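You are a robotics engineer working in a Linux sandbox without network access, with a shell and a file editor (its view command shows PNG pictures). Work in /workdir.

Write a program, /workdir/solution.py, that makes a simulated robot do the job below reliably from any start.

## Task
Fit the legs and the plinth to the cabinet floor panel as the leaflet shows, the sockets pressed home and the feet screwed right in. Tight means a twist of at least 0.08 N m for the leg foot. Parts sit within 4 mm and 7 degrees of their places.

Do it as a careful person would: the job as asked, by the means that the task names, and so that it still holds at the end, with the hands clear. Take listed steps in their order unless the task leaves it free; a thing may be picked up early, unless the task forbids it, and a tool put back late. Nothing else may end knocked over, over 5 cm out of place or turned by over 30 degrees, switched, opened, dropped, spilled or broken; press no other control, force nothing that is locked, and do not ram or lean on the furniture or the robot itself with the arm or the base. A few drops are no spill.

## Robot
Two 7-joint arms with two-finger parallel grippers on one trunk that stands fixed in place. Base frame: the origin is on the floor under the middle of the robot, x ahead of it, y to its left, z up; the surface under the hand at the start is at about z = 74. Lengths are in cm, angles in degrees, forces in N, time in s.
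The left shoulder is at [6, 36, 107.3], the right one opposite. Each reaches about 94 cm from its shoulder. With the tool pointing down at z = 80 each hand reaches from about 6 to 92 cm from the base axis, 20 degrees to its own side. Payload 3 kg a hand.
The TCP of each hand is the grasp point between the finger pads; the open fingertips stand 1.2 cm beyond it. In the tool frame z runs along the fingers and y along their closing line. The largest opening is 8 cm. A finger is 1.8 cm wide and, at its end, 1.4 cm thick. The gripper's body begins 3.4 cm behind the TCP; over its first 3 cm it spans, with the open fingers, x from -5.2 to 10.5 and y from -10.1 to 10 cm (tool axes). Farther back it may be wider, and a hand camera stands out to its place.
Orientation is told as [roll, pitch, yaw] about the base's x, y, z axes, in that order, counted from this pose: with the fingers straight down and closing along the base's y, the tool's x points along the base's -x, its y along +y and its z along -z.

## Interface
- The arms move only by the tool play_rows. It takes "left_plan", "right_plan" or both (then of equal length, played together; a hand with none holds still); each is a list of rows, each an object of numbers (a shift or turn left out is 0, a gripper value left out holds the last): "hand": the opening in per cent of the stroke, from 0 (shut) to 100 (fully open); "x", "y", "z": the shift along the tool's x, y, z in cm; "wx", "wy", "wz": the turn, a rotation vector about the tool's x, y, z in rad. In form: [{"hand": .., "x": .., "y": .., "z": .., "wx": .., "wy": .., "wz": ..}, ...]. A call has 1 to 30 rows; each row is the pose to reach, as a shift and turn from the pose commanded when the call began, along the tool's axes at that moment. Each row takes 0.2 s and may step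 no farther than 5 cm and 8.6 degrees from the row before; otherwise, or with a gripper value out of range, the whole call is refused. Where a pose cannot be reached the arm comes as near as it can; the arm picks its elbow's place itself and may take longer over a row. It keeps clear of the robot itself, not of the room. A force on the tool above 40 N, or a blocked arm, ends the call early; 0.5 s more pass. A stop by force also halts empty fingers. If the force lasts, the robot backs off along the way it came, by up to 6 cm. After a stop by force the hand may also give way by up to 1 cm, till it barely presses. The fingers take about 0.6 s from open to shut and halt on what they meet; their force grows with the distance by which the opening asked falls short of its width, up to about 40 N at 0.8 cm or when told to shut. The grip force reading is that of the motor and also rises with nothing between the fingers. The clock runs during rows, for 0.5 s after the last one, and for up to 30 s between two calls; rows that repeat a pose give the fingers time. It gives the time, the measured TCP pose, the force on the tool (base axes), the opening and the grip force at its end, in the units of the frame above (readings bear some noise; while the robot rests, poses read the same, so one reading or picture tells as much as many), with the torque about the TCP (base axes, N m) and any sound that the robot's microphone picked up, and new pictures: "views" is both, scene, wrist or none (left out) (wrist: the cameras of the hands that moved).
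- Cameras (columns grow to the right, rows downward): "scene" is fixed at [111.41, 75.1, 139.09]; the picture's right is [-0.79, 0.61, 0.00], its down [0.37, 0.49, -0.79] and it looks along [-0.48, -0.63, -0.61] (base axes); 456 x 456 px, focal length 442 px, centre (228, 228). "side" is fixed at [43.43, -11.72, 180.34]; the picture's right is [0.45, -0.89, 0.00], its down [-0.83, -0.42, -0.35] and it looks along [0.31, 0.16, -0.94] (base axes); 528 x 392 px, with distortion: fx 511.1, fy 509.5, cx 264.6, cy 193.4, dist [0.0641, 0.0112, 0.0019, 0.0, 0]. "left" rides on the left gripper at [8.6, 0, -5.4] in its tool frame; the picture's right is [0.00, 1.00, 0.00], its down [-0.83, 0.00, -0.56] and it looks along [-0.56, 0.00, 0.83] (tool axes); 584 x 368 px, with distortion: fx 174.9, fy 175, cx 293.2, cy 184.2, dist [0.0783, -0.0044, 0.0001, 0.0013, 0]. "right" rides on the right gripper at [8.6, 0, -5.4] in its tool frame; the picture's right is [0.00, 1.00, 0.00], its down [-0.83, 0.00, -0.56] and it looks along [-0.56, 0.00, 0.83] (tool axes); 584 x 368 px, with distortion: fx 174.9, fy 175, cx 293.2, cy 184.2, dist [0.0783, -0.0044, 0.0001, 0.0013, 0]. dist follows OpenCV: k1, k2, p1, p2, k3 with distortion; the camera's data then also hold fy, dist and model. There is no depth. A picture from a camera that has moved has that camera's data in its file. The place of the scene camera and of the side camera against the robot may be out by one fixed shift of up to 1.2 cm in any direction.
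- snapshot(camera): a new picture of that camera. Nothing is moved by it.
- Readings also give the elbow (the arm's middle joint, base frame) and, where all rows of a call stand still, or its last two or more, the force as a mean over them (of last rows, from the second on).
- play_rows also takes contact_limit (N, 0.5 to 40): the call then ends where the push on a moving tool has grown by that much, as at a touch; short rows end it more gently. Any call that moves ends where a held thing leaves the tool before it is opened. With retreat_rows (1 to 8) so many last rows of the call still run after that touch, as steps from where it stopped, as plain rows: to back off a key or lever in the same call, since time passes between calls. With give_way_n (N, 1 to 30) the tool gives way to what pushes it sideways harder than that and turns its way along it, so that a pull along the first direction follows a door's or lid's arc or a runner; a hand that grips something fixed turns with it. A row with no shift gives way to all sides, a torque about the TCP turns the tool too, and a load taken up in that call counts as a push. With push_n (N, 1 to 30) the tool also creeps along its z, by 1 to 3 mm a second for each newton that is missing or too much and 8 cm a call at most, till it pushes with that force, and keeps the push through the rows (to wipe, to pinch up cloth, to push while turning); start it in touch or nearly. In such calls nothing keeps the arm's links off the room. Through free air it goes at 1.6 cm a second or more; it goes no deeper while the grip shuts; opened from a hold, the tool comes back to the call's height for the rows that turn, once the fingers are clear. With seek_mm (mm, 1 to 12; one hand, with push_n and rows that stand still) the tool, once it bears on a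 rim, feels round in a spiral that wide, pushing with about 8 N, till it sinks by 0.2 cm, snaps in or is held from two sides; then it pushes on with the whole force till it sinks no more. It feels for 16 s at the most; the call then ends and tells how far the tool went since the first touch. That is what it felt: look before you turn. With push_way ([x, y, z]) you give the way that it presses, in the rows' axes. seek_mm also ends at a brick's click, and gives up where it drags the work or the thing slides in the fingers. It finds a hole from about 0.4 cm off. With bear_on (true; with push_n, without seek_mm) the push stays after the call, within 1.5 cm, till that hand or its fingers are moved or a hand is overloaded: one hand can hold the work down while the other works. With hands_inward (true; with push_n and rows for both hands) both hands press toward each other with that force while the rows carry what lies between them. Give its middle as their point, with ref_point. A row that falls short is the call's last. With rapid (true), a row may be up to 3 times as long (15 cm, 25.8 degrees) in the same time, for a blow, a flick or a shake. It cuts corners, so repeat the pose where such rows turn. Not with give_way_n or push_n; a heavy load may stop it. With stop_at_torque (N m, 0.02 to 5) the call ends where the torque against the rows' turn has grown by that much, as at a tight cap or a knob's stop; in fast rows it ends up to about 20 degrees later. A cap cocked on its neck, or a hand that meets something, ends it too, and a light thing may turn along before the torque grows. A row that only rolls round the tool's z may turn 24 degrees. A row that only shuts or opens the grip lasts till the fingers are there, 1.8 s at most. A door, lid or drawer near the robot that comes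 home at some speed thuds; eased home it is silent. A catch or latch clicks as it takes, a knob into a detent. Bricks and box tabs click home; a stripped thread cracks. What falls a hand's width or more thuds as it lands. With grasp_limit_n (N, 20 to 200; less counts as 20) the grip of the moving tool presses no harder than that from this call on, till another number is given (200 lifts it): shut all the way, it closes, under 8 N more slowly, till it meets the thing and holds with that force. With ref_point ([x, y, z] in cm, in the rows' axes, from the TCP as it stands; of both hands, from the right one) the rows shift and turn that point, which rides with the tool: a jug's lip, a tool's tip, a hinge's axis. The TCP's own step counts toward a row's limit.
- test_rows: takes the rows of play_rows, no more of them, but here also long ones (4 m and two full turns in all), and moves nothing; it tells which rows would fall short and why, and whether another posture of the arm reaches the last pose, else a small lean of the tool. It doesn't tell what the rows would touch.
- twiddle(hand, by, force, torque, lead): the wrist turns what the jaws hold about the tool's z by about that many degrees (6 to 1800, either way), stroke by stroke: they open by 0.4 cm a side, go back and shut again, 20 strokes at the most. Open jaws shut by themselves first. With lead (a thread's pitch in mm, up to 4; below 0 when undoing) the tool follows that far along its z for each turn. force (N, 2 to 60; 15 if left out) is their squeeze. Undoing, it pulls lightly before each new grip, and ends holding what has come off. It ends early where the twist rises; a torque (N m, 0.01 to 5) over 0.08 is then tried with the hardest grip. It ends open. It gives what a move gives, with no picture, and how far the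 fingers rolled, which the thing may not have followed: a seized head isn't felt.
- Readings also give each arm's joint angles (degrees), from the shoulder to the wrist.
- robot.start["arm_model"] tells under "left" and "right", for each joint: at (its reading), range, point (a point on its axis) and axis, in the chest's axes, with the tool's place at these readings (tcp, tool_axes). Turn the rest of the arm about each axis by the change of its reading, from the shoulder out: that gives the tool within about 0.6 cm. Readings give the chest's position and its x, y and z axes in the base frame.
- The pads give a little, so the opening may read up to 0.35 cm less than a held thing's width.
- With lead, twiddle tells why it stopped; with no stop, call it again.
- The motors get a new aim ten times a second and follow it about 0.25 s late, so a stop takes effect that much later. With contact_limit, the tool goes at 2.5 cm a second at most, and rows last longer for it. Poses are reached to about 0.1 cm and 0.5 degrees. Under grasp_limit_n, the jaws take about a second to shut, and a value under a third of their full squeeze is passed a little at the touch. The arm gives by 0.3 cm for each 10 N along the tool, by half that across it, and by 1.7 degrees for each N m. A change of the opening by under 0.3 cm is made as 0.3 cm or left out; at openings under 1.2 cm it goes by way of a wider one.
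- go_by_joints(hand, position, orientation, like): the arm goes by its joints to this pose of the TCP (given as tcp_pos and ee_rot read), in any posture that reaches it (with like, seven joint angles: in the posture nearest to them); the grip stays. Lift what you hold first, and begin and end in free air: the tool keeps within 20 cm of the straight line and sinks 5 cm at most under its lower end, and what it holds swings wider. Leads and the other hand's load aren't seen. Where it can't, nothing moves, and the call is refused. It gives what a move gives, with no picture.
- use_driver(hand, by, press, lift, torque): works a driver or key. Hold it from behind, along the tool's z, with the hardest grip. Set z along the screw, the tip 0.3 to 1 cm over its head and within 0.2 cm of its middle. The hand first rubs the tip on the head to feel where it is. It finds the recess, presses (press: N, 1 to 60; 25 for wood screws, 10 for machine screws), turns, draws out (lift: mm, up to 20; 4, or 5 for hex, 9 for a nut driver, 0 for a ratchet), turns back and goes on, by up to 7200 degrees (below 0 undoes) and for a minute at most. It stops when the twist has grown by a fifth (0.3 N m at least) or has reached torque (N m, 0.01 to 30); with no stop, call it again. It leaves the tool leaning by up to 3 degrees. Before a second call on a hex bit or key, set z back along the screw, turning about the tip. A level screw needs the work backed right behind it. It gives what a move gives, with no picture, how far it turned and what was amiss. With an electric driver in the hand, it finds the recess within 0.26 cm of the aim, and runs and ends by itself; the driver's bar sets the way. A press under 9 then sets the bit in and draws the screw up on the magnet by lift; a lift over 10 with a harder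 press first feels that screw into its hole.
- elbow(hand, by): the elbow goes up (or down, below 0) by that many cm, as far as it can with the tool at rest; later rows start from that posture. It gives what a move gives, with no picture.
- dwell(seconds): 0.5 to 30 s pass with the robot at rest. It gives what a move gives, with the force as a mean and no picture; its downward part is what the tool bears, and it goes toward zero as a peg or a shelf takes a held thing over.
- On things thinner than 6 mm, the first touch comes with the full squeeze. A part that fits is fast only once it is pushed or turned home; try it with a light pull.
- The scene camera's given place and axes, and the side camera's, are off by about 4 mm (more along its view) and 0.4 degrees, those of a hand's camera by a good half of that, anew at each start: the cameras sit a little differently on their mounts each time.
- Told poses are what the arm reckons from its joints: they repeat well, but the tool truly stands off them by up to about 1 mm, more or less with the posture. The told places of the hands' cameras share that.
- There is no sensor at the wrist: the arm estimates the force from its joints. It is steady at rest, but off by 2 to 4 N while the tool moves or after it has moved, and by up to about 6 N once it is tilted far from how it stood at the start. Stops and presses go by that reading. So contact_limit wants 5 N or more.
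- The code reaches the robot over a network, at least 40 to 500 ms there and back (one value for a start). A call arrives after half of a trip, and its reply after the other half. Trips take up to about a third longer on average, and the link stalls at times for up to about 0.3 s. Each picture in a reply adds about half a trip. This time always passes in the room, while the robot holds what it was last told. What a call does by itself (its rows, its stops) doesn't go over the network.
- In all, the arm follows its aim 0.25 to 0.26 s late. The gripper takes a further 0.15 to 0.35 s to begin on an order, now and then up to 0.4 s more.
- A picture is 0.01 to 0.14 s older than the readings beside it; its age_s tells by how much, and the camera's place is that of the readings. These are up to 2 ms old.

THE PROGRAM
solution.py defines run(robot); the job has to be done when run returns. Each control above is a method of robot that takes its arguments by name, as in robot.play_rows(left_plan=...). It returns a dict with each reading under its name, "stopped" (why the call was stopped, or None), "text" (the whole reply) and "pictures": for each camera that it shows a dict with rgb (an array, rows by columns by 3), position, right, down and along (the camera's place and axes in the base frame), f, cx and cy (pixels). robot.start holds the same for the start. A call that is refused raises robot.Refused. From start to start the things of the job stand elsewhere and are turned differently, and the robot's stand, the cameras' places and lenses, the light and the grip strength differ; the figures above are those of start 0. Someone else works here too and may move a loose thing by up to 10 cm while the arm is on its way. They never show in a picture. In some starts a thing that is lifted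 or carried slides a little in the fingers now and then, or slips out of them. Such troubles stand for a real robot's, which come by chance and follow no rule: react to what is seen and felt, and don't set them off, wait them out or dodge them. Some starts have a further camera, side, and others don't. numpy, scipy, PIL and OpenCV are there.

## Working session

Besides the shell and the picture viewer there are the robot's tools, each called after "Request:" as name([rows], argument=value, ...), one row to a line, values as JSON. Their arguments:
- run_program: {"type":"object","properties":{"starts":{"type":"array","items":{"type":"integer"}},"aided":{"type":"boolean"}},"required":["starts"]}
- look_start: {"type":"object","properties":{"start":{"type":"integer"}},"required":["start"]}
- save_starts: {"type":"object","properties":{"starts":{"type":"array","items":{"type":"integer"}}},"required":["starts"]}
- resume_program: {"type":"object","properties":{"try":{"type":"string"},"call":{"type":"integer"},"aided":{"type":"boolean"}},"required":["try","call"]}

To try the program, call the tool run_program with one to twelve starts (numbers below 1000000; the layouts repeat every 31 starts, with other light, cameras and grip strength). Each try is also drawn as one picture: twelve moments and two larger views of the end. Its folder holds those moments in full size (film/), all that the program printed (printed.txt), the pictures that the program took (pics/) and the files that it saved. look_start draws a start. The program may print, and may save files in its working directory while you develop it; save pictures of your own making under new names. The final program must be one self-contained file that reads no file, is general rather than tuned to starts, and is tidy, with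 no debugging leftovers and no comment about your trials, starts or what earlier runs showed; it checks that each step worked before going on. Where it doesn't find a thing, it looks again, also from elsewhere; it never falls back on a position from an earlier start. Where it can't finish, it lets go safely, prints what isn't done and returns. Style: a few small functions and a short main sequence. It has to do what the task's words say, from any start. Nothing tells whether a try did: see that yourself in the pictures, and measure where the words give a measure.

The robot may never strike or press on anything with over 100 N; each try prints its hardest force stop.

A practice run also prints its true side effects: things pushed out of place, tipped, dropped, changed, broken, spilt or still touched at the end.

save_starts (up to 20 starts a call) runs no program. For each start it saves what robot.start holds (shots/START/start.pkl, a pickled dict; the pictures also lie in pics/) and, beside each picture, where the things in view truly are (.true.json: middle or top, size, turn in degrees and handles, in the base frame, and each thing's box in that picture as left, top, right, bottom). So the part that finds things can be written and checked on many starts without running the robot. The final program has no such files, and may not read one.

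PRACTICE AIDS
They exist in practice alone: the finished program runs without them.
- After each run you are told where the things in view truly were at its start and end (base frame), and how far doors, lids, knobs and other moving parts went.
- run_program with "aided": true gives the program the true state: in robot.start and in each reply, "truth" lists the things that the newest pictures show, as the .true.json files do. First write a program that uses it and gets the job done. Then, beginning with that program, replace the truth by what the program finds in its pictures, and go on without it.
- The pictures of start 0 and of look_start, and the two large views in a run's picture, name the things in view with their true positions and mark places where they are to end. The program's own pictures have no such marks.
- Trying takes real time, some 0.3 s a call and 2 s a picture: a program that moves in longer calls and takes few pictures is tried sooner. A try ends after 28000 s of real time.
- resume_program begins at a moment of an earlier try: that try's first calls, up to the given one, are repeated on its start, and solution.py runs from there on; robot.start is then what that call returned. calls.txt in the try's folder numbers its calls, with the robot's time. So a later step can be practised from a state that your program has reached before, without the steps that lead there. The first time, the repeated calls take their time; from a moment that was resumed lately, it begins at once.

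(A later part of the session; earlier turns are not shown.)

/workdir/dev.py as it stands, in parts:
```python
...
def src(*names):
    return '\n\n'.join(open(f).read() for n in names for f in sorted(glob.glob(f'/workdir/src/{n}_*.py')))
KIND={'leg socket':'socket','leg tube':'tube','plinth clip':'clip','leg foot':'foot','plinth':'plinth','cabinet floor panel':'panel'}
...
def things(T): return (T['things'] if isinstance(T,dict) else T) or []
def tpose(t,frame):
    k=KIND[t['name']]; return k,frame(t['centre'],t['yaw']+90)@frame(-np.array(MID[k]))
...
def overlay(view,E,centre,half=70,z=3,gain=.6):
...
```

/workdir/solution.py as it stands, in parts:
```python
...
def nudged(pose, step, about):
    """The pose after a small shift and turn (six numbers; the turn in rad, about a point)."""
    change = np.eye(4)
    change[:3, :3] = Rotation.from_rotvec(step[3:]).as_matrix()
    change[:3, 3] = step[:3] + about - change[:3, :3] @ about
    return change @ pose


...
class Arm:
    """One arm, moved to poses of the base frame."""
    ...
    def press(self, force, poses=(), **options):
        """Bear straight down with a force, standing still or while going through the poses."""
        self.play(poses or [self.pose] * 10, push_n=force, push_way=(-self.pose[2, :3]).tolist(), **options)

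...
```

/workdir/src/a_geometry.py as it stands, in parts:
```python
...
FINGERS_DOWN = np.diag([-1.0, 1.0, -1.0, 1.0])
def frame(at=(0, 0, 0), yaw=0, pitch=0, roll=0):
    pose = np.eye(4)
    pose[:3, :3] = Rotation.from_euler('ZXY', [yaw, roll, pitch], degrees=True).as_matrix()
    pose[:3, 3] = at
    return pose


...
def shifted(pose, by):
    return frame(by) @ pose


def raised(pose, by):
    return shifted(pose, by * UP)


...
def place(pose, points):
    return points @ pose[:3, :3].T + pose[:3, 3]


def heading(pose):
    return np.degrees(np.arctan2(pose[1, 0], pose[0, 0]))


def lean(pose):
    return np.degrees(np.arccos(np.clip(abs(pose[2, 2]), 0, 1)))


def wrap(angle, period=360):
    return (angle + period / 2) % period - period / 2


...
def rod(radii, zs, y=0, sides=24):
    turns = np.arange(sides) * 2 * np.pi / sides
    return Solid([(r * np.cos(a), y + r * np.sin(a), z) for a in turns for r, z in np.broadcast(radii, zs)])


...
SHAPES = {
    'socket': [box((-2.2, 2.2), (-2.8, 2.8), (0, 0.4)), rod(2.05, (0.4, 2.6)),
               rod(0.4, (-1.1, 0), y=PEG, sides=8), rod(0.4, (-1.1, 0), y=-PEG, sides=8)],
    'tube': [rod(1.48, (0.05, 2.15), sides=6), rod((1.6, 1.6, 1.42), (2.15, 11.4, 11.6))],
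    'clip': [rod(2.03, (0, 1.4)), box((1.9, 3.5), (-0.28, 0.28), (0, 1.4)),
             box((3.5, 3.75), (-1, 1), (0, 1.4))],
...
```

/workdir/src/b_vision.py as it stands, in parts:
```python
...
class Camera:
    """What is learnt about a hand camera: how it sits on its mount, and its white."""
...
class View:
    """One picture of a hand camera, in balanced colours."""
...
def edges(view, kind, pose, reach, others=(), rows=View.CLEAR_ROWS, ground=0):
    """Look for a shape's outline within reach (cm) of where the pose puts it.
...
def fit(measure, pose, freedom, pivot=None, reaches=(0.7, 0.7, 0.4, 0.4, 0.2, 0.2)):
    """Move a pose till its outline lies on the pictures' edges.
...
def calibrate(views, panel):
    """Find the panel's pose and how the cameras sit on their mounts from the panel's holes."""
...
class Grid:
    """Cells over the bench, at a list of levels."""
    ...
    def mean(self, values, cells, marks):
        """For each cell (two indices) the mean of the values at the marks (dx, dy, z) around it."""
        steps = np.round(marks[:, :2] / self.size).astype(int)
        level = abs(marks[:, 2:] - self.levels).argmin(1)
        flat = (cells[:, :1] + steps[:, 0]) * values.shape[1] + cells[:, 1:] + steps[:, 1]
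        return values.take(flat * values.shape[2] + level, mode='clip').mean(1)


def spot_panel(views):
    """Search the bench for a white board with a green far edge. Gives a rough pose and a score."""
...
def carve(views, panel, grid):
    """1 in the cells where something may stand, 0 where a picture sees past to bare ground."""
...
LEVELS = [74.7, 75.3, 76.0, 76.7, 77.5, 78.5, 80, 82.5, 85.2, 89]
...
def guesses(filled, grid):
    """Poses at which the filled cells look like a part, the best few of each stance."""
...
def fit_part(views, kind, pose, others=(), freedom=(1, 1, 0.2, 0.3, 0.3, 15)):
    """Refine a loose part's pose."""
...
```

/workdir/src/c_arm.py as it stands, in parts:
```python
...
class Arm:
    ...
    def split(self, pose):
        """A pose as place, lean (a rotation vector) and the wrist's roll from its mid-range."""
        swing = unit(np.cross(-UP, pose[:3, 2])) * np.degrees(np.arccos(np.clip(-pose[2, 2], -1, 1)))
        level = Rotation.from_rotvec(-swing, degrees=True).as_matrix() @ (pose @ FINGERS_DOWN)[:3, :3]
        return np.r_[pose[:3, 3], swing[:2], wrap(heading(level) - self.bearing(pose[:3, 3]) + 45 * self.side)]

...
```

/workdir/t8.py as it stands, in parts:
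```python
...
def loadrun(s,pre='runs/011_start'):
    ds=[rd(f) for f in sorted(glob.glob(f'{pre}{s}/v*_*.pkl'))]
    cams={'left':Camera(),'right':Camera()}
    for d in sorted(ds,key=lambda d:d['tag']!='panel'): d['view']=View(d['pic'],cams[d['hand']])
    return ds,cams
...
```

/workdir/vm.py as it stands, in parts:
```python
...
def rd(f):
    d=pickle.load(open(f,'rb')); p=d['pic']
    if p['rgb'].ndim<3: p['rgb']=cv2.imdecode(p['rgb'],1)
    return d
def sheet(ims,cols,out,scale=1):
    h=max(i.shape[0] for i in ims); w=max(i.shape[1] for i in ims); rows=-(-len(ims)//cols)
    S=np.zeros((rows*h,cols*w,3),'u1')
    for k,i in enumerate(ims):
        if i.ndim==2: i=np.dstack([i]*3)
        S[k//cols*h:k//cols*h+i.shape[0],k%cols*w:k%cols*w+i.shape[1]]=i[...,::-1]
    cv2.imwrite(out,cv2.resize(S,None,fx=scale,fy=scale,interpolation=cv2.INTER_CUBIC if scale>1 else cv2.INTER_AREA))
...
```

```bash
cd /workdir; cut -c1-230 runs/016_start0/log.txt | tail -n +3; echo; cut -c1-230 runs/016_start8/log.txt | tail -n +3
```

```text
83s #41 next_move socket [74.03 33.71 76.39] -> leg 2 left tilt 0 cost 0.0
113s #48 approach v18 err[-0.08 -0.04  0.04] yaw0.6 lean0.0/0
115s #49     grip {} [74.1, 33.63, 78.33] F [0.4, -0.2, -0.6] w 3.6  
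120s #53 check_load v19 q0.84 w3.6 err[-0.02 -0.02  0.07] yaw-0.2 lean0.3/0
120s #53 follow_panel q1.00 err[-0.    0.01 -0.  ] yaw0.6 lean0.0/0
126s #55 enter True h0.81
128s #56     press {'push_n': 30} [59.58, 18.76, 77.72] F [-8.9, 3.8, 30.1] w 3.6  {'heard': 'snap'}
129s #57 put_on socket 2 done
132s #59     grip {} [58.26, 18.75, 77.82] F [-0.5, -1.1, 1.3] w 4.99  
134s #60 let_go socket[58.4 18.8 76.6]y-85.0t0
140s #64 follow_panel q1.00 err[-0.05 -0.04 -0.  ] yaw0.3 lean0.0/0
140s #64 refind_panel err[-0.05 -0.04 -0.  ] yaw0.3 lean0.0/0
140s #64 next_move socket [66.12 32.25 76.35] -> leg 3 left tilt 0 cost 0.1
149s #68 approach v22 err[-0.03  0.06 -0.01] yaw0.7 lean0.0/0
152s #69     grip {} [66.27, 32.28, 78.2] F [0.3, 1.0, -0.6] w 3.6  
156s #72 check_load v23 q0.97 w3.6 err[ 0.06 -0.02 -0.09] yaw0.3 lean0.2/0
156s #72 follow_panel q0.93 err[-0.1   0.04  0.  ] yaw0.2 lean0.0/0
162s #74     go {'contact_limit': 8} [59.84, 1.29, 78.62] F [0.1, -0.6, -1.1] w 3.6 stopped in row 3 (left hand): dF was asked; the commanded po 
163s #75 enter True h0.82
166s #76     press {'push_n': 30} [59.86, 1.23, 77.66] F [-7.5, 6.2, 30.4] w 3.6  {'heard': 'snap'}
167s #77 put_on socket 3 done
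168s #78     grip {} [59.85, 1.22, 77.65] F [-0.3, -0.3, -1.4] w 4.99  
170s #79 let_go socket[59.9  1.2 76.6]y-85.0t1
170s #79 next_move socket [72.43 42.52 76.34] -> leg 0 left tilt 12 cost 2.3
179s #83 approach v24 err[-0.06  0.09 -0.01] yaw0.6 lean0.0/0
181s #84     grip {} [72.49, 42.53, 78.39] F [-0.5, -0.2, -0.6] w 4.1  
192s #89 check_load v25 q0.66 w4.15 err[ 0.01 -0.08  0.01] yaw0.2 lean0.1/0
192s #89 follow_panel q0.93 err[-0.02 -0.11  0.  ] yaw0.6 lean0.0/0
198s #91     go {'contact_limit': 8} [75.46, 20.42, 78.87] F [0.0, 0.6, 1.3] w 4.15 stopped in row 3 (left hand): dF was asked; the commanded po 
199s #92     go {'contact_limit': 8} [75.37, 20.36, 78.88] F [0.3, 0.4, -0.1] w 4.15 stopped in row 2 (left hand): dF was asked; the commanded po 
218s #94     press {'push_n': 8, 'seek_mm': 4} [75.35, 20.14, 78.17] F [3.8, -0.2, 7.8] w 4.15  {'the left tool went since the first touch': [-0.11, -0.15, -0.58]}
218s #94 enter True h0.38
220s #95     press {'push_n': 30} [75.4, 20.14, 77.76] F [-7.0, 1.8, 29.0] w 4.15  {'heard': 'snap'}
222s #97 put_on socket 0 done
224s #98     grip {} [75.05, 20.05, 77.63] F [0.8, 0.4, -0.1] w 5.57  
226s #99 let_go socket[75.2 20.2 76.6]y96.0t0
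226s #99 next_move socket [64.49 41.05 76.44] -> leg 1 left tilt 12 cost 2.3
240s #105 approach v26 err[-0.11 -0.03  0.08] yaw0.8 lean0.0/0
241s #106     grip {} [64.59, 41.03, 78.51] F [-1.0, 0.6, -1.3] w 4.08  
250s #110 check_load v27 q0.55 w4.08 err[-0.    0.01 -0.44] yaw0.9 lean0.1/0
250s #110 follow_panel q0.87 err[-0.12 -0.11  0.  ] yaw-0.1 lean0.0/0
255s #112 enter True h0.69
258s #113     press {'push_n': 30} [76.93, 2.7, 77.9] F [-12.5, 6.8, 30.3] w 4.08  {'heard': 'snap'}
260s #115 put_on socket 1 done
262s #116     grip {} [76.92, 2.7, 77.89] F [1.4, 0.5, -1.6] w 5.47  
264s #117 let_go socket[76.9  2.7 76.6]y96.0t0
264s #117 next_move tube [ 84.33 -25.64  74.33] -> leg 2 right tilt 0 cost 2.1
280s #123 approach v28 err[ 0.04  0.04 -0.07] yaw4.4 lean0.0/0
282s #124     grip {} [84.3, -25.71, 83.27] F [0.6, -0.6, -0.8] w 3.14  
290s #128 check_load v29 q0.89 w3.14 err[-0.03  0.02 -0.05] yaw-1.3 lean0.1/0
290s #128 follow_panel q1.00 err[0.05 0.05 0.  ] yaw-0.1 lean0.0/0
295s #130 enter True h1.43
296s #131 sink_to 0.12 h0.32
296s #131 put_on tube 2 done
298s #132     grip {} [58.08, 18.52, 84.87] F [0.5, 0.0, -0.1] w 4.56  
299s #133 let_go tube[58.1 18.5 82. ]y-83.0t0 socket[58.1 18.5 76.6]y-84.0t0
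299s #133 next_move tube [58.1  18.51 76.2 ] -> leg 0 left tilt 0 cost 0.0
314s #139 approach v30 err[0.03 0.03 0.  ] yaw-0.9 lean0.0/0
316s #140     grip {} [58.17, 18.51, 85.17] F [0.8, 0.6, -0.5] w 3.1  
320s #143 check_load v31 q0.98 w3.1 err[-0.01 -0.06 -0.07] yaw0.9 lean0.3/1
320s #143 follow_panel q1.00 err[ 0.01 -0.03  0.  ] yaw-0.2 lean0.0/0
325s #145 enter True h1.46
326s #146 sink_to 0.16 h0.36
326s #146 put_on tube 0 done
328s #147     grip {} [75.26, 20.22, 85.14] F [0.9, 0.9, -1.1] w 4.51  
330s #148 let_go tube[75.2 20.2 82. ]y-86.0t0 socket[75.2 20.2 76.6]y96.0t0
330s #148 next_move tube [ 83.29 -31.56  74.36] -> leg 1 right tilt 12 cost 0.7
342s #153 approach v32 err[ 0.08  0.   -0.04] yaw4.8 lean0.0/0
344s #154     grip {} [83.31, -31.67, 83.47] F [1.2, -1.2, 1.0] w 3.14  
350s #158 check_load v33 q0.98 w3.14 err[ 0.07 -0.02  0.01] yaw0.8 lean0.1/0
350s #158 follow_panel q0.97 err[-0.01 -0.04  0.  ] yaw0.0 lean0.0/0
356s #160 enter True h1.45
357s #161 sink_to 0.21 h0.41
357s #161 put_on tube 1 done
359s #162     grip {} [77.01, 2.73, 85.05] F [1.5, 0.1, -0.1] w 4.56  
360s #163 let_go tube[76.9  2.7 82. ]y-85.0t0 socket[76.9  2.7 76.5]y96.0t0
360s #163 next_move tube [ 85.34 -19.75  74.35] -> leg 2 right tilt 12 cost 0.8
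370s #168 approach v34 err[ 0.09  0.06 -0.05] yaw10.4 lean0.0/0
372s #169     grip {} [85.52, -19.76, 83.4] F [1.3, 0.0, 0.4] w 3.19  
380s #173 check_load v35 q0.75 w3.19 err[ 0.02  0.03 -0.08] yaw-8.7 lean0.2/1
380s #173 follow_panel q0.98 err[0.12 0.07 0.  ] yaw-0.2 lean0.0/0
382s #175 check_load v36 q0.83 w3.19 err[ 0.05  0.1  -0.56] yaw-8.7 lean0.1/1
382s #175 follow_panel q0.97 err[0.07 0.08 0.  ] yaw-0.2 lean0.0/0
387s #177 enter True h1.70
388s #178     go {'contact_limit': 8} [58.19, 18.55, 87.06] F [1.6, -1.6, 2.7] w 3.19 stopped in row 3 (right hand): dF was asked; the commanded p 
390s #179     go {'contact_limit': 8} [58.14, 18.52, 87.06] F [1.9, -0.6, 2.0] w 3.19 stopped in row 3 (right hand): dF was asked; the commanded p 
391s #180     go {'contact_limit': 8} [58.12, 18.54, 87.05] F [1.4, -1.2, 2.3] w 3.19 stopped in row 3 (right hand): dF was asked; the commanded p 
391s #180 sink_to 1.49 h1.69
394s #183 check_load v37 q0.78 w3.19 err[ 0.01  0.03 -0.67] yaw-17.2 lean0.2/1
394s #183 follow_panel q0.99 err[0.07 0.09 0.  ] yaw-0.2 lean0.0/0
397s #185 check_load v38 q0.71 w3.19 err[-0.    0.02 -0.44] yaw-5.7 lean0.2/1
397s #185 follow_panel q0.99 err[0.12 0.07 0.  ] yaw0.0 lean0.0/0
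400s #187 check_load v39 q0.72 w3.19 err[-0.02  0.07 -0.38] yaw-3.3 lean0.3/1
400s #187 follow_panel q0.98 err[0.1 0.1 0. ] yaw-0.2 lean0.0/0
405s #189 enter True h1.82
407s #190     go {'contact_limit': 8} [58.16, 18.57, 86.94] F [1.2, 0.7, 0.6] w 3.19 stopped in row 3 (right hand): dF was asked; the commanded p 
408s #191     go {'contact_limit': 8} [58.17, 18.57, 86.94] F [2.0, -0.5, 1.2] w 3.19 stopped in row 3 (right hand): dF was asked; the commanded p 
410s #192     go {'contact_limit': 8} [58.17, 18.58, 86.94] F [1.6, -0.7, 1.5] w 3.19 stopped in row 3 (right hand): dF was asked; the commanded p 
410s #192 sink_to 1.62 h1.82
413s #195 check_load v40 q0.78 w3.19 err[-0.01  0.05 -0.32] yaw10.6 lean0.1/1
413s #195 follow_panel q0.97 err[0.1  0.08 0.  ] yaw-0.2 lean0.0/0
415s #197 check_load v41 q0.36 w3.19 err[ 0.12  0.04 -0.25] yaw11.1 lean0.3/0
415s #197 follow_panel q0.99 err[0.09 0.07 0.  ] yaw-0.2 lean0.0/0
420s #199     go {'contact_limit': 8} [58.23, 18.54, 87.04] F [0.7, -0.8, 1.3] w 3.19 stopped in row 5 (right hand): dF was asked; the commanded p 
422s #200     go {'contact_limit': 8} [58.23, 18.55, 87.04] F [0.4, -0.7, 0.6] w 3.19 stopped in row 2 (right hand): dF was asked; the commanded p 
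423s #201     go {'contact_limit': 8} [58.21, 18.57, 87.04] F [1.1, -0.2, 1.8] w 3.19 stopped in row 2 (right hand): dF was asked; the commanded p 
440s #202     press {'push_n': 8, 'seek_mm': 4} [58.13, 18.6, 86.87] F [-3.4, 3.9, 7.4] w 3.17  {'the right tool went since the first touch': [-0.11, 0.07, -0.18]}
440s #202 enter True h1.84
442s #203     go {'contact_limit': 8} [58.12, 18.61, 86.86] F [1.4, -0.4, 1.9] w 3.17 stopped in row 3 (right hand): dF was asked; the commanded p 
443s #204     go {'contact_limit': 8} [58.13, 18.6, 86.86] F [0.7, 0.1, -0.1] w 3.17 stopped in row 3 (right hand): dF was asked; the commanded p 
444s #205     go {'contact_limit': 8} [58.13, 18.61, 86.86] F [2.3, -0.7, -0.1] w 3.17 stopped in row 3 (right hand): dF was asked; the commanded p 
444s #205 sink_to 1.63 h1.83
446s #206 UPSET in put_on a tube did not go into its place
446s #206 CRASH Upset('a tube did not go into its place') put_on:985 <- fit_parts:1002 <- run:1033 <- run:1104

76s #41 next_move socket [67.94 33.31 76.4 ] -> leg 2 left tilt 0 cost 0.0
100s #47 approach v18 err[ 0.02 -0.11  0.05] yaw-0.2 lean0.0/0
102s #48     grip {} [68.02, 33.26, 78.31] F [0.9, 0.0, 0.2] w 3.61  
105s #51 check_load v19 q0.78 w3.61 err[ 0.04  0.04 -0.01] yaw0.0 lean0.2/0
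105s #51 follow_panel q1.00 err[-0.04 -0.04  0.  ] yaw-0.1 lean0.0/0
110s #53     go {'contact_limit': 8} [59.86, 16.17, 78.65] F [2.1, 0.2, 1.0] w 3.61 stopped in row 3 (left hand): dF was asked; the commanded po 
111s #54     go {'contact_limit': 8} [59.86, 16.17, 78.64] F [2.1, 0.3, 0.9] w 3.61 stopped in row 1 (left hand): dF was asked; the commanded po 
112s #55     go {'contact_limit': 8} [59.85, 16.16, 78.65] F [2.3, 0.4, 1.6] w 3.61 stopped in row 1 (left hand): dF was asked; the commanded po 
129s #56     press {'push_n': 8, 'seek_mm': 4} [59.74, 16.61, 78.03] F [-4.7, -2.9, 8.2] w 3.61  {'the left tool went since the first touch': [-0.15, 0.43, -0.6]}
129s #56 enter True h0.36
132s #57     press {'push_n': 30} [59.75, 16.6, 77.67] F [-11.7, 1.5, 31.8] w 3.61  {'heard': 'snap'}
133s #58 put_on socket 2 done
136s #60     grip {} [57.72, 16.96, 77.79] F [1.2, 0.6, -0.1] w 4.99  
137s #61 let_go socket[57.6 16.9 76.6]y-92.0t0
142s #65 follow_panel q1.00 err[-0.11 -0.03 -0.  ] yaw-0.1 lean0.0/0
142s #65 refind_panel err[-0.11 -0.03 -0.  ] yaw-0.1 lean0.0/0
142s #65 next_move socket [60.24 35.54 76.45] -> leg 3 left tilt 0 cost 0.1
149s #69 approach v22 err[-0.09 -0.06  0.1 ] yaw-0.4 lean0.0/0
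150s #70     grip {} [60.34, 35.58, 78.32] F [1.0, 0.4, -0.1] w 3.61  
154s #73 check_load v23 q0.78 w3.61 err[0.02 0.08 0.1 ] yaw0.0 lean0.3/0
154s #73 follow_panel q0.93 err[-0.04 -0.05  0.  ] yaw-0.2 lean0.0/0
176s #76     press {'push_n': 8, 'seek_mm': 4} [56.79, -0.37, 77.88] F [-4.7, -4.5, 7.9] w 3.61  {'the left tool went since the first touch': [-0.2, 0.38, -0.67]}
176s #76 enter True h0.24
178s #77     press {'push_n': 30} [56.77, -0.39, 77.69] F [-11.3, 0.0, 28.1] w 3.61  {'heard': 'snap'}
180s #79 put_on socket 3 done
181s #80     grip {} [56.89, 0.08, 77.7] F [1.0, -1.2, -0.5] w 4.99  
183s #81 let_go socket[56.8 -0.1 76.6]y-92.0t0
183s #81 next_move socket [70.46 41.9  76.3 ] -> leg 0 left tilt 0 cost 0.0
186s #82     go {} [69.99, 40.15, 84.16] F [0.0, -1.2, -1.1] w 5.5 stopped in row 11 (left hand): the force on the tool passed  
186s #82 UPSET in approach the left hand was stopped on its way
186s #82 CRASH Upset('the left hand was stopped on its way') travel:650 <- approach:822 <- pick:837 <- fit_parts:1001 <- run:1032 <- run:1104
```

```bash
cd /workdir && sed -n 2p runs/016_start8/log.txt; sed -n 2p runs/014_start8/log.txt; cat dev.py vm.py t8.py; cat t9.py
```

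```text
76s #41 survey foot[ 75.6 -25.8  76.6] foot[ 75.5 -15.8  76.6] tube[ 85.1 -29.7  81.6] tube[ 85.  -17.7  81.7] foot[ 66.6 -15.9  76.6] socket[60.2 35.5 77.1] socket[67.9 33.3 77. ] tube[ 85.1 -23.7  81.7] tube[ 84.9 -11.7  81.7] clip[76.3 30.8 77.1] socket[70.5 41.9 76.9] socket[62.8 44.1 77.1] foot[ 73.1 -35.7  76.2]L55 clip[78.9 39.4 77.1]
74s #41 survey foot[ 75.6 -25.8  76.6] tube[ 85.1 -29.7  81.6] tube[ 85.  -17.7  81.6] socket[67.9 33.3 77. ] tube[ 85.1 -23.7  81.6] socket[60.2 35.6 77. ] foot[ 75.5 -15.8  76.6] tube[ 84.9 -11.7  81.7] clip[76.3 30.8 77.1] foot[ 66.6 -15.9  76.6] socket[62.8 44.2 77.1] clip[78.9 39.5 77.1] foot[ 73.1 -35.7  76.2]L55
"""offline helpers"""
import glob,pickle,sys,time
from vm import rd,sheet
import numpy as np
np.set_printoptions(precision=2,suppress=True,linewidth=190)
def src(*names):
    return '\n\n'.join(open(f).read() for n in names for f in sorted(glob.glob(f'/workdir/src/{n}_*.py')))
KIND={'leg socket':'socket','leg tube':'tube','plinth clip':'clip','leg foot':'foot','plinth':'plinth','cabinet floor panel':'panel'}
MID={'socket':(0,0,.75),'tube':(0,0,5.8),'clip':(.86,0,.7),'foot':(0,0,1.75),'plinth':(-.45,0,7.25),'panel':(0,0,-.9)}
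def things(T): return (T['things'] if isinstance(T,dict) else T) or []
def tpose(t,frame):
    k=KIND[t['name']]; return k,frame(t['centre'],t['yaw']+90)@frame(-np.array(MID[k]))
def alltruth(ds,frame):
    out=[]
    for d in ds:
        for t in things(d['truth']):
            out=[u for u in out if np.linalg.norm(np.array(u['centre'])-t['centre'])>1]+[t]
    return [tpose(t,frame)+(t,) for t in out if t['name'] in KIND]
import cv2
def overlay(view,E,centre,half=70,z=3,gain=.6):
    u=view.project(np.array(centre,float)); x0,y0=(u-half).astype(int)
    im=(np.clip(view.rgb*gain,0,1)**.7*255).astype('u1')
    im=cv2.warpAffine(im,np.array([[z,0,-x0*z],[0,z,-y0*z]],float),(2*half*z,2*half*z),flags=cv2.INTER_CUBIC)
    for p,n,o,px,st in E:
        for a,b,s in zip(view.project(p),view.project(p+n*o[:,None]),st):
            cv2.circle(im,tuple(((a-[x0,y0])*z).round().astype(int)),1,(255,0,0),-1)
            if s>.5: cv2.circle(im,tuple(((b-[x0,y0])*z).round().astype(int)),1,(0,255,0),-1)
    return im
import sys,pickle,cv2,numpy as np
def rd(f):
    d=pickle.load(open(f,'rb')); p=d['pic']
    if p['rgb'].ndim<3: p['rgb']=cv2.imdecode(p['rgb'],1)
    return d
def sheet(ims,cols,out,scale=1):
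    h=max(i.shape[0] for i in ims); w=max(i.shape[1] for i in ims); rows=-(-len(ims)//cols)
    S=np.zeros((rows*h,cols*w,3),'u1')
    for k,i in enumerate(ims):
        if i.ndim==2: i=np.dstack([i]*3)
        S[k//cols*h:k//cols*h+i.shape[0],k%cols*w:k%cols*w+i.shape[1]]=i[...,::-1]
    cv2.imwrite(out,cv2.resize(S,None,fx=scale,fy=scale,interpolation=cv2.INTER_CUBIC if scale>1 else cv2.INTER_AREA))
if __name__=='__main__':
    sheet([rd(f)['pic']['rgb'] for f in sys.argv[4:]],int(sys.argv[3]),sys.argv[1],float(sys.argv[2]))
from dev import *
exec(src('a','b'))
def loadrun(s,pre='runs/011_start'):
    ds=[rd(f) for f in sorted(glob.glob(f'{pre}{s}/v*_*.pkl'))]
    cams={'left':Camera(),'right':Camera()}
    for d in sorted(ds,key=lambda d:d['tag']!='panel'): d['view']=View(d['pic'],cams[d['hand']])
    return ds,cams
if __name__=='__main__':
  for s in (1,4,6,11,15,25):
    ds,cams=loadrun(s); TT=alltruth(ds[:14],frame); PT=[P for k,P,t in TT if k=='panel'][0]
    t0=time.time(); P,sc=spot_panel([d['view'] for d in ds if d['tag']=='tray'][::3]); t1=time.time()
    print(s,'spot',P[:3,3]-PT[:3,3],heading(P)-heading(PT),round(sc,2),round(t1-t0,2),cams['left'].white,cams['right'].white)
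    P,q=calibrate([d['view'] for d in ds[:14]],P)
    print('  cal',P[:3,3]-PT[:3,3],round(heading(P)-heading(PT),2),round(q,2),round(time.time()-t1,2),*[np.r_[c.mount[:3,3],Rotation.from_matrix(c.mount[:3,:3]).as_rotvec(degrees=True)] for c in cams.values()])
from t8 import *
for s in map(int,sys.argv[1:]):
    ds,cams=loadrun(s,'runs/012_start'); ds=ds[:16]; V=[d['view'] for d in ds]; P,sc=spot_panel(V); P,q=calibrate(V,P); TT=alltruth(ds,frame)
    t0=time.time(); found=find_parts(V,P,dict(socket=4,tube=4,foot=4,clip=2,plinth=1),[]); out={}
    print('==',s,len(found),round(time.time()-t0,1))
    for kind,p2 in found:
        near=sorted(V,key=lambda v:norm(v.eye-p2[:3,3]))[:7]; q=fit_part(near,kind,p2,[f for f in found if f[1] is not p2])[1]
        c=place(p2,np.array(MID[kind],float)); k,T,t=min(TT,key=lambda x:norm(x[2]['centre']-c))
        e=c-t['centre']; ok=k==kind and norm(e)<1 and abs(lean(p2)-t['tilt'])<10
        out.setdefault(kind,[]).append(f"[{q:.2f} "+(f"{e}"+(f" y{wrap(heading(p2)-heading(T),180 if k=='socket' else 360):.0f}" if k not in('tube','foot') else '')+f" l{lean(p2)-t['tilt']:.0f}]" if ok else f"X{k[:4] if norm(e)<3 else ''}]"))
    for k,o in out.items(): print(k,' '.join(o))
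```

```bash
cd /workdir && cat > L.py <<'E'
"""load pictures logged by devlog"""
from dev import *
exec(src('a','b','c','d','e','f'))
def load(run,nums=None):
    fs=sorted(glob.glob(f'/workdir/runs/{run}/v*_*.pkl')); last={}
    out=[]
    for f in fs:
        n=int(f.split('/')[-1][1:4]); d=pickle.load(open(f,'rb')); last[d['hand']]=(d['mount'],d['white'])
        if nums is None or n in nums:
            d=rd(f); d['n']=n; out.append(d)
    cams={}
    for h,(m,w) in last.items(): cams[h]=Camera(); cams[h].mount=m; cams[h].white=w
    for d in out: d['view']=View(d['pic'],cams[d['hand']])
    return out
def known(d,without_load=True):
    return [(k,p if leg is None else d['panel']@p) for k,p,leg,isload in d['parts'] if not isload]
def fingers(d): return [('finger', d['pose'] @ frame(yaw=yaw) @ frame((0, d['width'] / 2, 0))) for yaw in (0, 180)]
def true_near(d,kind,at):
    T=[tpose(t,frame)[1:]+(t,) for t in things(d['truth']) if KIND.get(t['name'])==kind]
    return min(T,key=lambda x:norm(x[0][:3,3]-at))
E
cat > u1.py <<'E'
from L import *
ds=load('016_start8',range(1,19)); P=ds[-1]['panel']; ds=ds[:17]; V=[d['view'] for d in ds]
grid=Grid(.3,LEVELS); F=carve(V,P,grid)
for kind,pose,sc in guesses(F,grid):
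    if kind=='plinth':
        near=sorted(V,key=lambda v:norm(v.eye-pose[:3,3]))[:7]; p,q=fit_part(near,kind,pose)
        print(pose[:3,3],heading(pose),sc,p[:3,3],heading(p),q)
sheet([np.uint8(F[::-1,::-1,k]*255) for k in (3,5,7,8,9)]+[],3,'o.png',1)
sheet([d['pic']['rgb'] for d in ds[9:13]],2,'o2.png',1)
E
python3 u1.py
```

```text
(no output)
```

View /workdir/o.png

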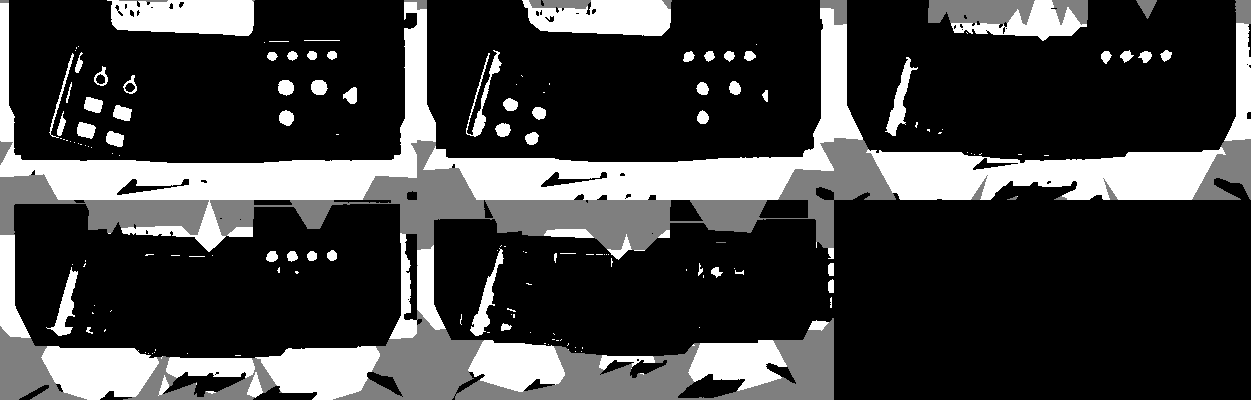

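View /workdir/o2.png

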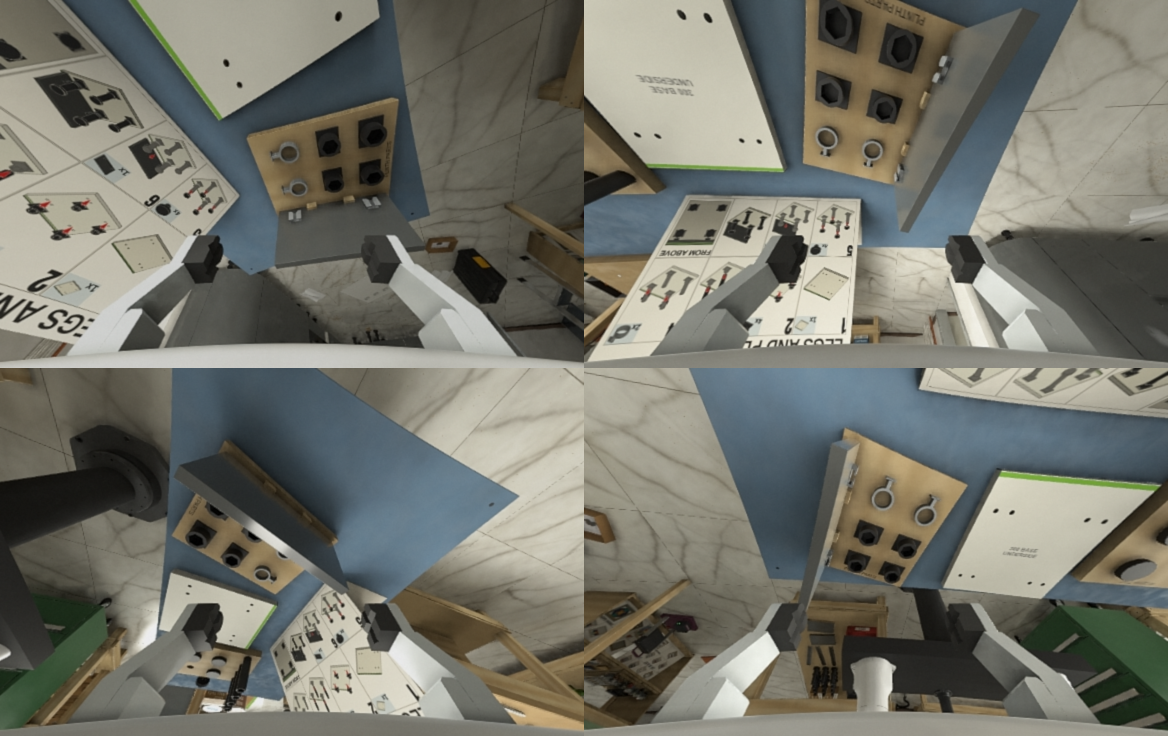

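```bash
cd /workdir && cat > u2.py <<'E'
from L import *
ds=load(sys.argv[1],list(map(int,sys.argv[2:]))); ims=[]
for d in ds:
    v=d['view']; T,t=true_near(d,'tube',(d['pose']@d['held'])[:3,3])
    E=[edges(v,'tube',T,.3,known(d)+fingers(d),rows=330)]
    c=place(T,np.array([0,0,3.]))
    ims.append(overlay(v,[],c,half=32,z=6,gain=1.6)); ims.append(overlay(v,E,c,half=32,z=6,gain=1.6))
    print(d['n'],inv(d['pose'])[:3]@T[:,3],t['yaw'],heading(d['pose']@FINGERS_DOWN),lean(d['pose']))
sheet(ims,4,'o.png')
sheet([d['pic']['rgb'] for d in ds[:4]],2,'o2.png')
E
python3 u2.py 016_start0 29 33 35 37 40 41
```

```text
29 [-0.04 -0.03  8.89] -89.0 50.7 0.14142132034280472
33 [1.96 0.06 8.83] -89.0 20.8 12.00041054940337
35 [ 1.89 -0.01  8.72] -95.0 51.300000000000004 12.001642113334754
37 [1.9  0.02 8.72] -75.0 70.8 11.899999999999967
40 [ 1.96 -0.01  8.69] -81.0 64.59999999999998 12.299999999999999
41 [2.04 0.14 8.75] -95.0 51.2 12.306402175704214
```

View /workdir/o.png

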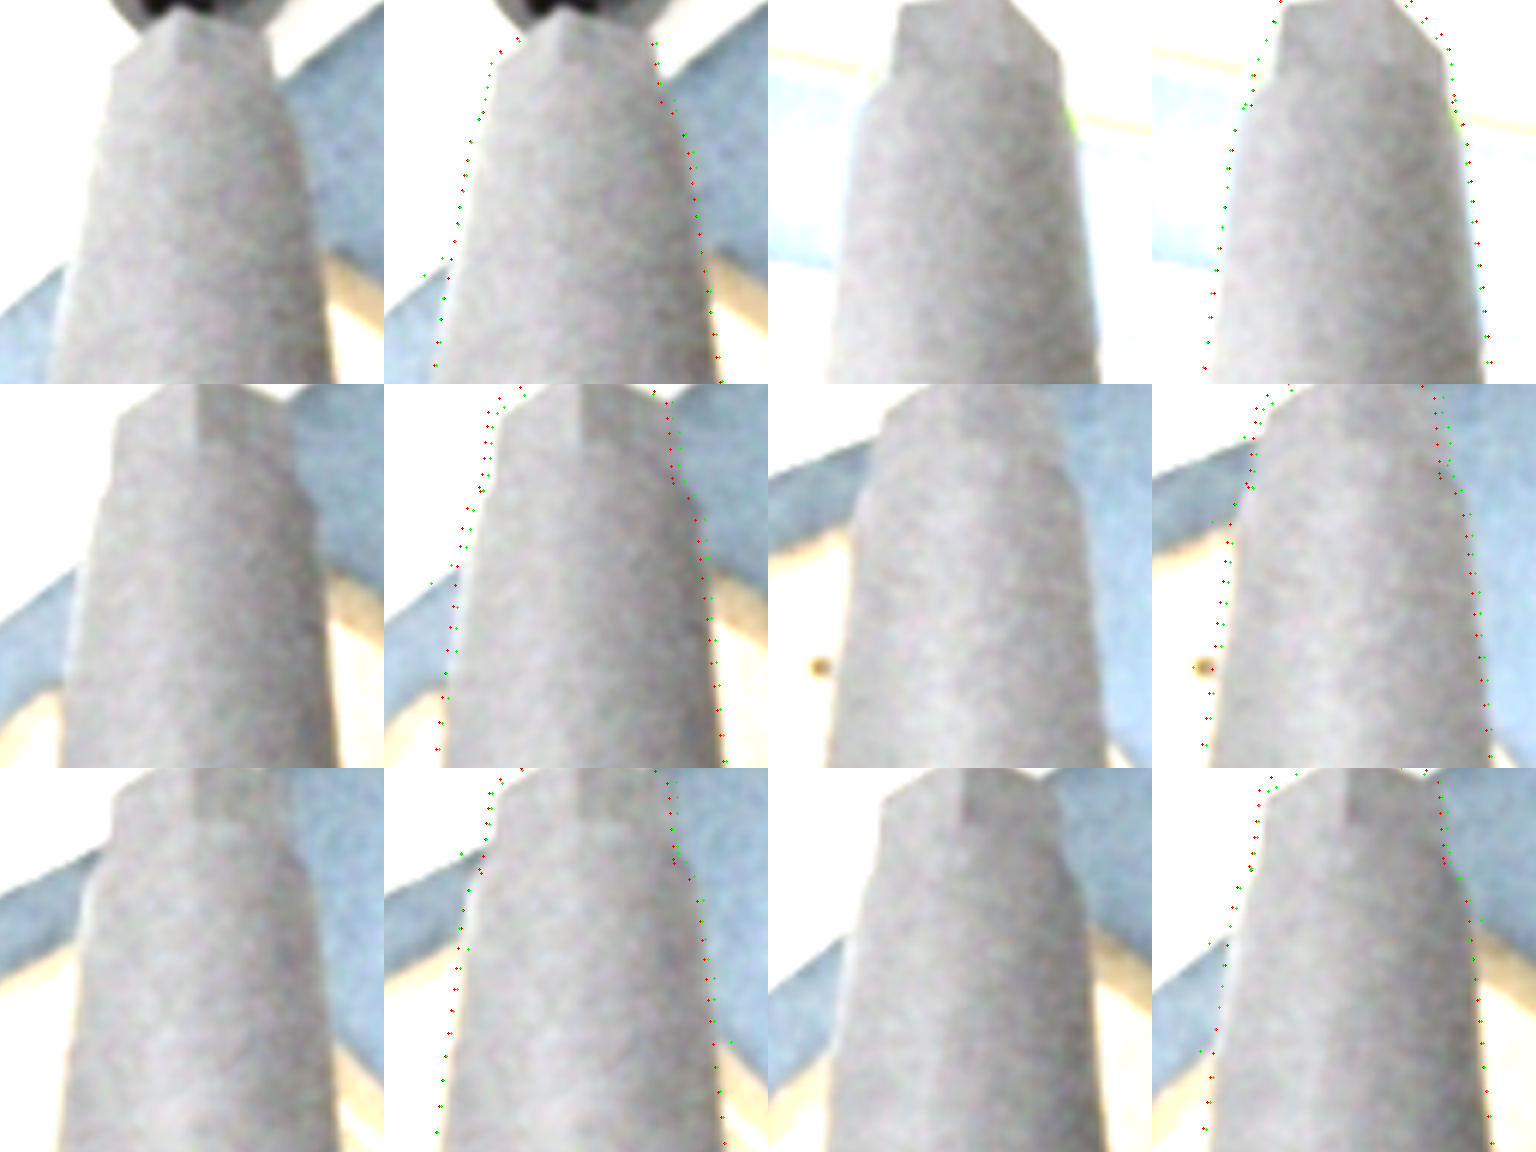

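```bash
cd /workdir && cat > x1.py <<'E'
def run(robot):
    print('arm_model' in robot.start)
    arm=Arm(robot,'right')
    def p(tag): print(tag, arm.reply['time_s'], arm.pose[:3,3].round(2), round(heading(arm.pose@FINGERS_DOWN),1), 'F',arm.force, 'T', arm.reply['right_wrist_torque'], (arm.reply.get('stopped') or '')[:70])
    p('start'); axis=np.array([57.9,18.5,77.5]); T=[t for t in robot.start.get('truth',{}).get('things',[])] if isinstance(robot.start.get('truth'),dict) else []
    def sweep(angle,step=1.5,**k):
        n=int(abs(angle)/step); base=arm.pose
        arm.press(6,[nudged(base,np.radians([0,0,0,0,0,angle*(i+1)/n]),axis) for i in range(n)],**k); p(f'sweep{angle}')
    arm.press(6,[arm.pose]*3); p('press')
    sweep(-15,stop_at_torque=0.15)
    sweep(30,stop_at_torque=0.15)
    arm.press(6,[arm.pose]*8); p('press')
E
cat src/a_*.py src/b_*.py src/c_*.py x1.py > solution.py
```

```text
(no output)
```

Request:
resume_program(try="016_start0", call=180)

```text
start 0: the program ran to its end; ended at 399 s after 4 calls; force stops 0; side effects: ul tube1 is still touched; picture: runs/017_start0/film.png
truly, at the start (base frame, cm): cabinet floor panel middle [69.9, 10.8, 74.9], turned -86.0 degrees; leg tube middle [86.5, -13.9, 80.2], turned -100.0 degrees; leg tube middle [85.4, -19.8, 80.2], turned -100.0 degrees; leg tube middle [84.3, -25.7, 80.2], turned -100.0 degrees; leg tube middle [83.2, -31.6, 80.2], turned -100.0 degrees; plinth clip middle [81.3, 44.1, 77.1], turned -80.0 degrees; plinth clip middle [82.9, 35.3, 77.1], turned -80.0 degrees; plinth middle [72.7, 49.7, 83.6], turned 10.0 degrees; leg socket middle [64.7, 41.1, 77.1], turned -80.0 degrees; leg foot middle [67.5, -14.5, 76.1], turned -100.0 degrees; leg socket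 middle [66.3, 32.2, 77.1], turned -80.0 degrees; leg foot middle [68.9, -35.0, 75.8], turned -85.0 degrees; leg socket middle [72.5, 42.5, 77.1], turned -80.0 degrees; leg foot middle [76.4, -16.1, 76.1], turned -100.0 degrees; leg socket middle [74.2, 33.7, 77.1], turned -80.0 degrees; leg foot middle [65.7, -24.3, 76.1], turned -123.0 degrees
truly, at the end (base frame, cm): cabinet floor panel middle [68.6, 10.7, 74.9], turned -84.0 degrees; leg tube middle [86.5, -13.9, 80.2], turned -100.0 degrees; leg tube middle [58.1, 18.5, 82.7], turned -82.0 degrees; leg tube middle [75.2, 20.2, 82.0], turned -86.0 degrees; leg tube middle [76.9, 2.7, 82.0], turned -85.0 degrees; plinth clip middle [81.3, 44.1, 77.1], turned -80.0 degrees; plinth clip middle [82.9, 35.3, 77.1], turned -80.0 degrees; plinth middle [72.7, 49.7, 83.6], turned 10.0 degrees; leg socket middle [76.9, 2.7, 76.5], turned 96.0 degrees; leg foot middle [67.5, -14.5, 76.1], turned -100.0 degrees; leg socket middle [59.8, 1.0, 76.6], turned -84.0 degrees; leg foot middle [68.9, -35.0, 75.8], turned -85.0 degrees; leg socket middle [75.2, 20.2, 76.6], turned 96.0 degrees; leg foot middle [76.4, -16.1, 76.1], turned -100.0 degrees; leg socket middle [58.1, 18.5, 76.6], turned -84.0 degrees; leg foot middle [65.7, -24.3, 76.1], turned -123.0 degrees
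True
start 391.1 [58.12 18.55 87.03] 70.9 F [ 1.4 -1.2  2.3] T [0.02, 0.09, 0.0] stopped in row 3 (right hand): the force on the tool changed by as muc
press 392.4 [58.15 18.52 87.03] 70.8 F [2.9 0.9 5.6] T [0.04, -0.17, -0.06] 
sweep-15 395.2 [58.15 18.46 86.55] 58.8 F [ 0.1 -1.1 -1.4] T [0.04, -0.13, -0.05] stopped in row 10 (right hand): the torque grew by the amount asked; t
sweep30 396.9 [58.14 18.49 85.83] 63.2 F [0.7 1.4 1.9] T [-0.24, 0.01, -0.23] stopped in row 5 (right hand): the torque grew by the amount asked; th
press 399.3 [58.14 18.5  85.8 ] 63.3 F [0.4 0.8 5.4] T [-0.28, 0.08, -0.18]
```

```bash
cd /workdir && ls runs/011_start4 | grep pkl | tr '\n' ' '; cat > u3.py <<'E'
from L import *
ds=[d for d in load('016_start0',range(29,42)) if d['tag']=='line_up']; ims=[]
for d in ds:
    v=d['view']; T,t=true_near(d,'tube',(d['pose']@d['held'])[:3,3]); others=known(d)+fingers(d)
    pivot=frame(d['pose'][:3,3], heading(d['pose'] @ frame(yaw=90)) - 90)
    m=lambda p,r:[edges(v,'tube',p,r,others,rows=330)]
    P,q=fit(m,T,(0.06,0.02,0.01,0.1,0.7,0.01),pivot,(.4,.4,.2,.2))
    Z=np.arange(-1,1.01,.1); Y=np.arange(-30,30,2); M=np.zeros((len(Z),len(Y)))
    for i,z in enumerate(Z):
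        for j,y in enumerate(Y):
            Q=raised(P,z)@frame(yaw=y); pts,n,o,px,st=edges(v,'tube',Q,.3,others); sel=place(inv(Q),pts)[:,2]<3
            M[i,j]=np.mean((st*np.exp(-(o/px/.6)**2))[sel])
    i,j=np.unravel_index(M.argmax(),M.shape); print(d['n'],round(q,2),'z',Z[i].round(1),'yaw',Y[j],M.max().round(2),sel.sum(),'second',M[abs(Z-Z[i])>.35].max().round(2))
    ims.append(cv2.resize(np.uint8(M*255),None,fx=8,fy=8,interpolation=0))
sheet(ims,5,'o.png')
E
python3 u3.py
```

```text
v001_tray.pkl v002_tray.pkl v003_tray.pkl v004_panel.pkl v005_panel.pkl v006_panel.pkl v007_panel.pkl v008_tray.pkl v009_tray.pkl v010_tray.pkl v011_panel.pkl v012_panel.pkl v013_panel.pkl v014_panel.pkl v015_hover.pkl v016_gripped.pkl v017_carried.pkl v018_hover.pkl v019_gripped.pkl v020_carried.pkl v021_hover.pkl v022_gripped.pkl v023_carried.pkl v024_hover.pkl v025_gripped.pkl v026_carried.pkl v027_hover.pkl v028_gripped.pkl v029_carried.pkl v030_slip.pkl v031_hover.pkl v032_gripped.pkl v033_carried.pkl v034_hover.pkl v035_gripped.pkl v036_carried.pkl v037_hover.pkl v038_gripped.pkl v039_carried.pkl v040_slip.pkl v041_hover.pkl v042_gripped.pkl v043_carried.pkl v044_hover.pkl v045_gripped.pkl v046_carried.pkl v047_lying.pkl v048_hover.pkl v049_gripped.pkl v050_carried.pkl v051_hover.pkl v052_gripped.pkl v053_carried.pkl v054_hover.pkl v055_gripped.pkl v056_carried.pkl v057_slip.pkl v058_hover.pkl v059_gripped.pkl v060_carried.pkl 29 0.91 z -0.4 yaw 0 0.71 24 second 0.68
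31 0.9 z -0.1 yaw 4 0.35 21 second 0.3
33 1.0 z 0.1 yaw -4 0.79 28 second 0.55
35 0.76 z -0.1 yaw -8 0.49 27 second 0.42
36 0.86 z -0.2 yaw -4 0.63 27 second 0.47
37 0.7 z -0.3 yaw -24 0.42 28 second 0.37
38 0.93 z 0.1 yaw -6 0.67 29 second 0.57
39 0.78 z -0.4 yaw -8 0.46 28 second 0.4
40 0.78 z 0.1 yaw -4 0.46 29 second 0.46
41 0.89 z -0.1 yaw -4 0.63 28 second 0.52
```

View /workdir/o.png

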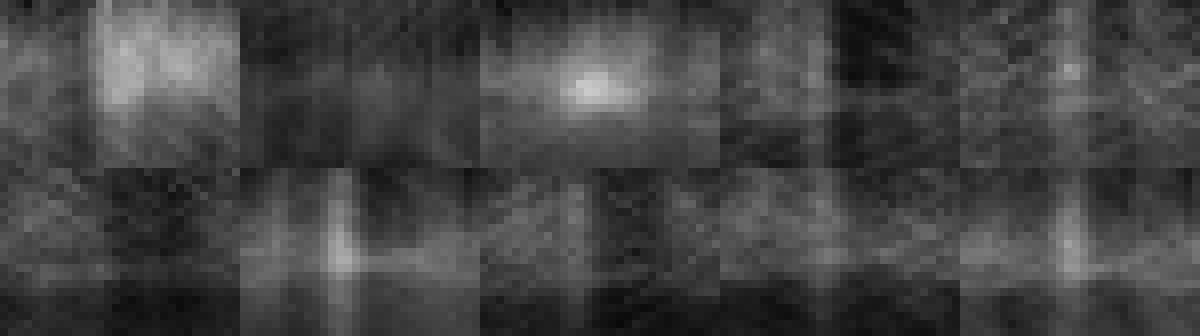

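```bash
cd /workdir && cat > u4.py <<'E'
from L import *
from t8 import loadrun
import t8
SHAPES['spigot']=[SHAPES['tube'][0],rod(1.6,(2.15,5))]
def est(v,T,others):
    def m(p,r):
        E=edges(v,'tube',p,r,others); sel=place(inv(p),E[0])[:,2]<3.5
        return [[e[sel] for e in E]]
    out=[]
    for turn in range(-30,30,10):
        p,q=fit(m,T@frame(yaw=turn),(.1,.1,.2,0,0,8),reaches=(.3,.3,.2,.2))
        pts,n,o,px,st=m(p,.2)[0]
        out.append((np.mean(st*np.exp(-(o/px/.5)**2)),wrap(heading(p)-heading(T),60)))
    return max(out)
for s in (1,4,6,11,15,25):
    ds,cams=loadrun(s); P,sc=t8.spot_panel([d['view'] for d in ds if d['tag']=='tray'][::3]); t8.calibrate([d['view'] for d in ds[:14]],P); r=[]
    for d in ds:
        if d['tag'] not in('carried','slip'): continue
        v=d['view']; tcp=d['pose'][:3,3] if 'pose' in d else v.eye
        c=[x for x in things(d['truth']) if x['name']=='leg tube' and x['centre'][2]>83.5]
        if not c: continue
        T=tpose(c[0],frame)[1]
        sc,y=est(v,shifted(T,np.random.randn(3)*(.05,.05,.15)),[]); r.append(f'{y:.0f}({sc:.2f},t{c[0]["tilt"]})')
    print(s,*r)
r=[]
for d in load('016_start0',range(29,42)):
    if d['tag']!='line_up': continue
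    T,t=true_near(d,'tube',(d['pose']@d['held'])[:3,3]); sc,y=est(d['view'],T,known(d)); r.append(f'{y:.0f}({sc:.2f})')
print(*r)
E
python3 u4.py
```

```text
1 0(0.49,t1) 0(0.64,t0) 1(0.64,t1) -0(0.63,t1)
4 1(0.55,t0) 0(0.64,t0)
6 2(0.51,t0) -10(0.20,t0) 1(0.63,t0) 2(0.50,t0)
11 -1(0.64,t0) -1(0.67,t0) -1(0.42,t0) -1(0.73,t0)
15 1(0.62,t0) 1(0.57,t0) 1(0.67,t0) 9(0.49,t0)
25 1(0.70,t0) -0(0.64,t0) -0(0.58,t0) -2(0.65,t0)
1(0.71) 0(0.71) -1(0.72) -1(0.53) -1(0.50) -1(0.46) -2(0.70) -1(0.47) -0(0.43) -1(0.56)
```

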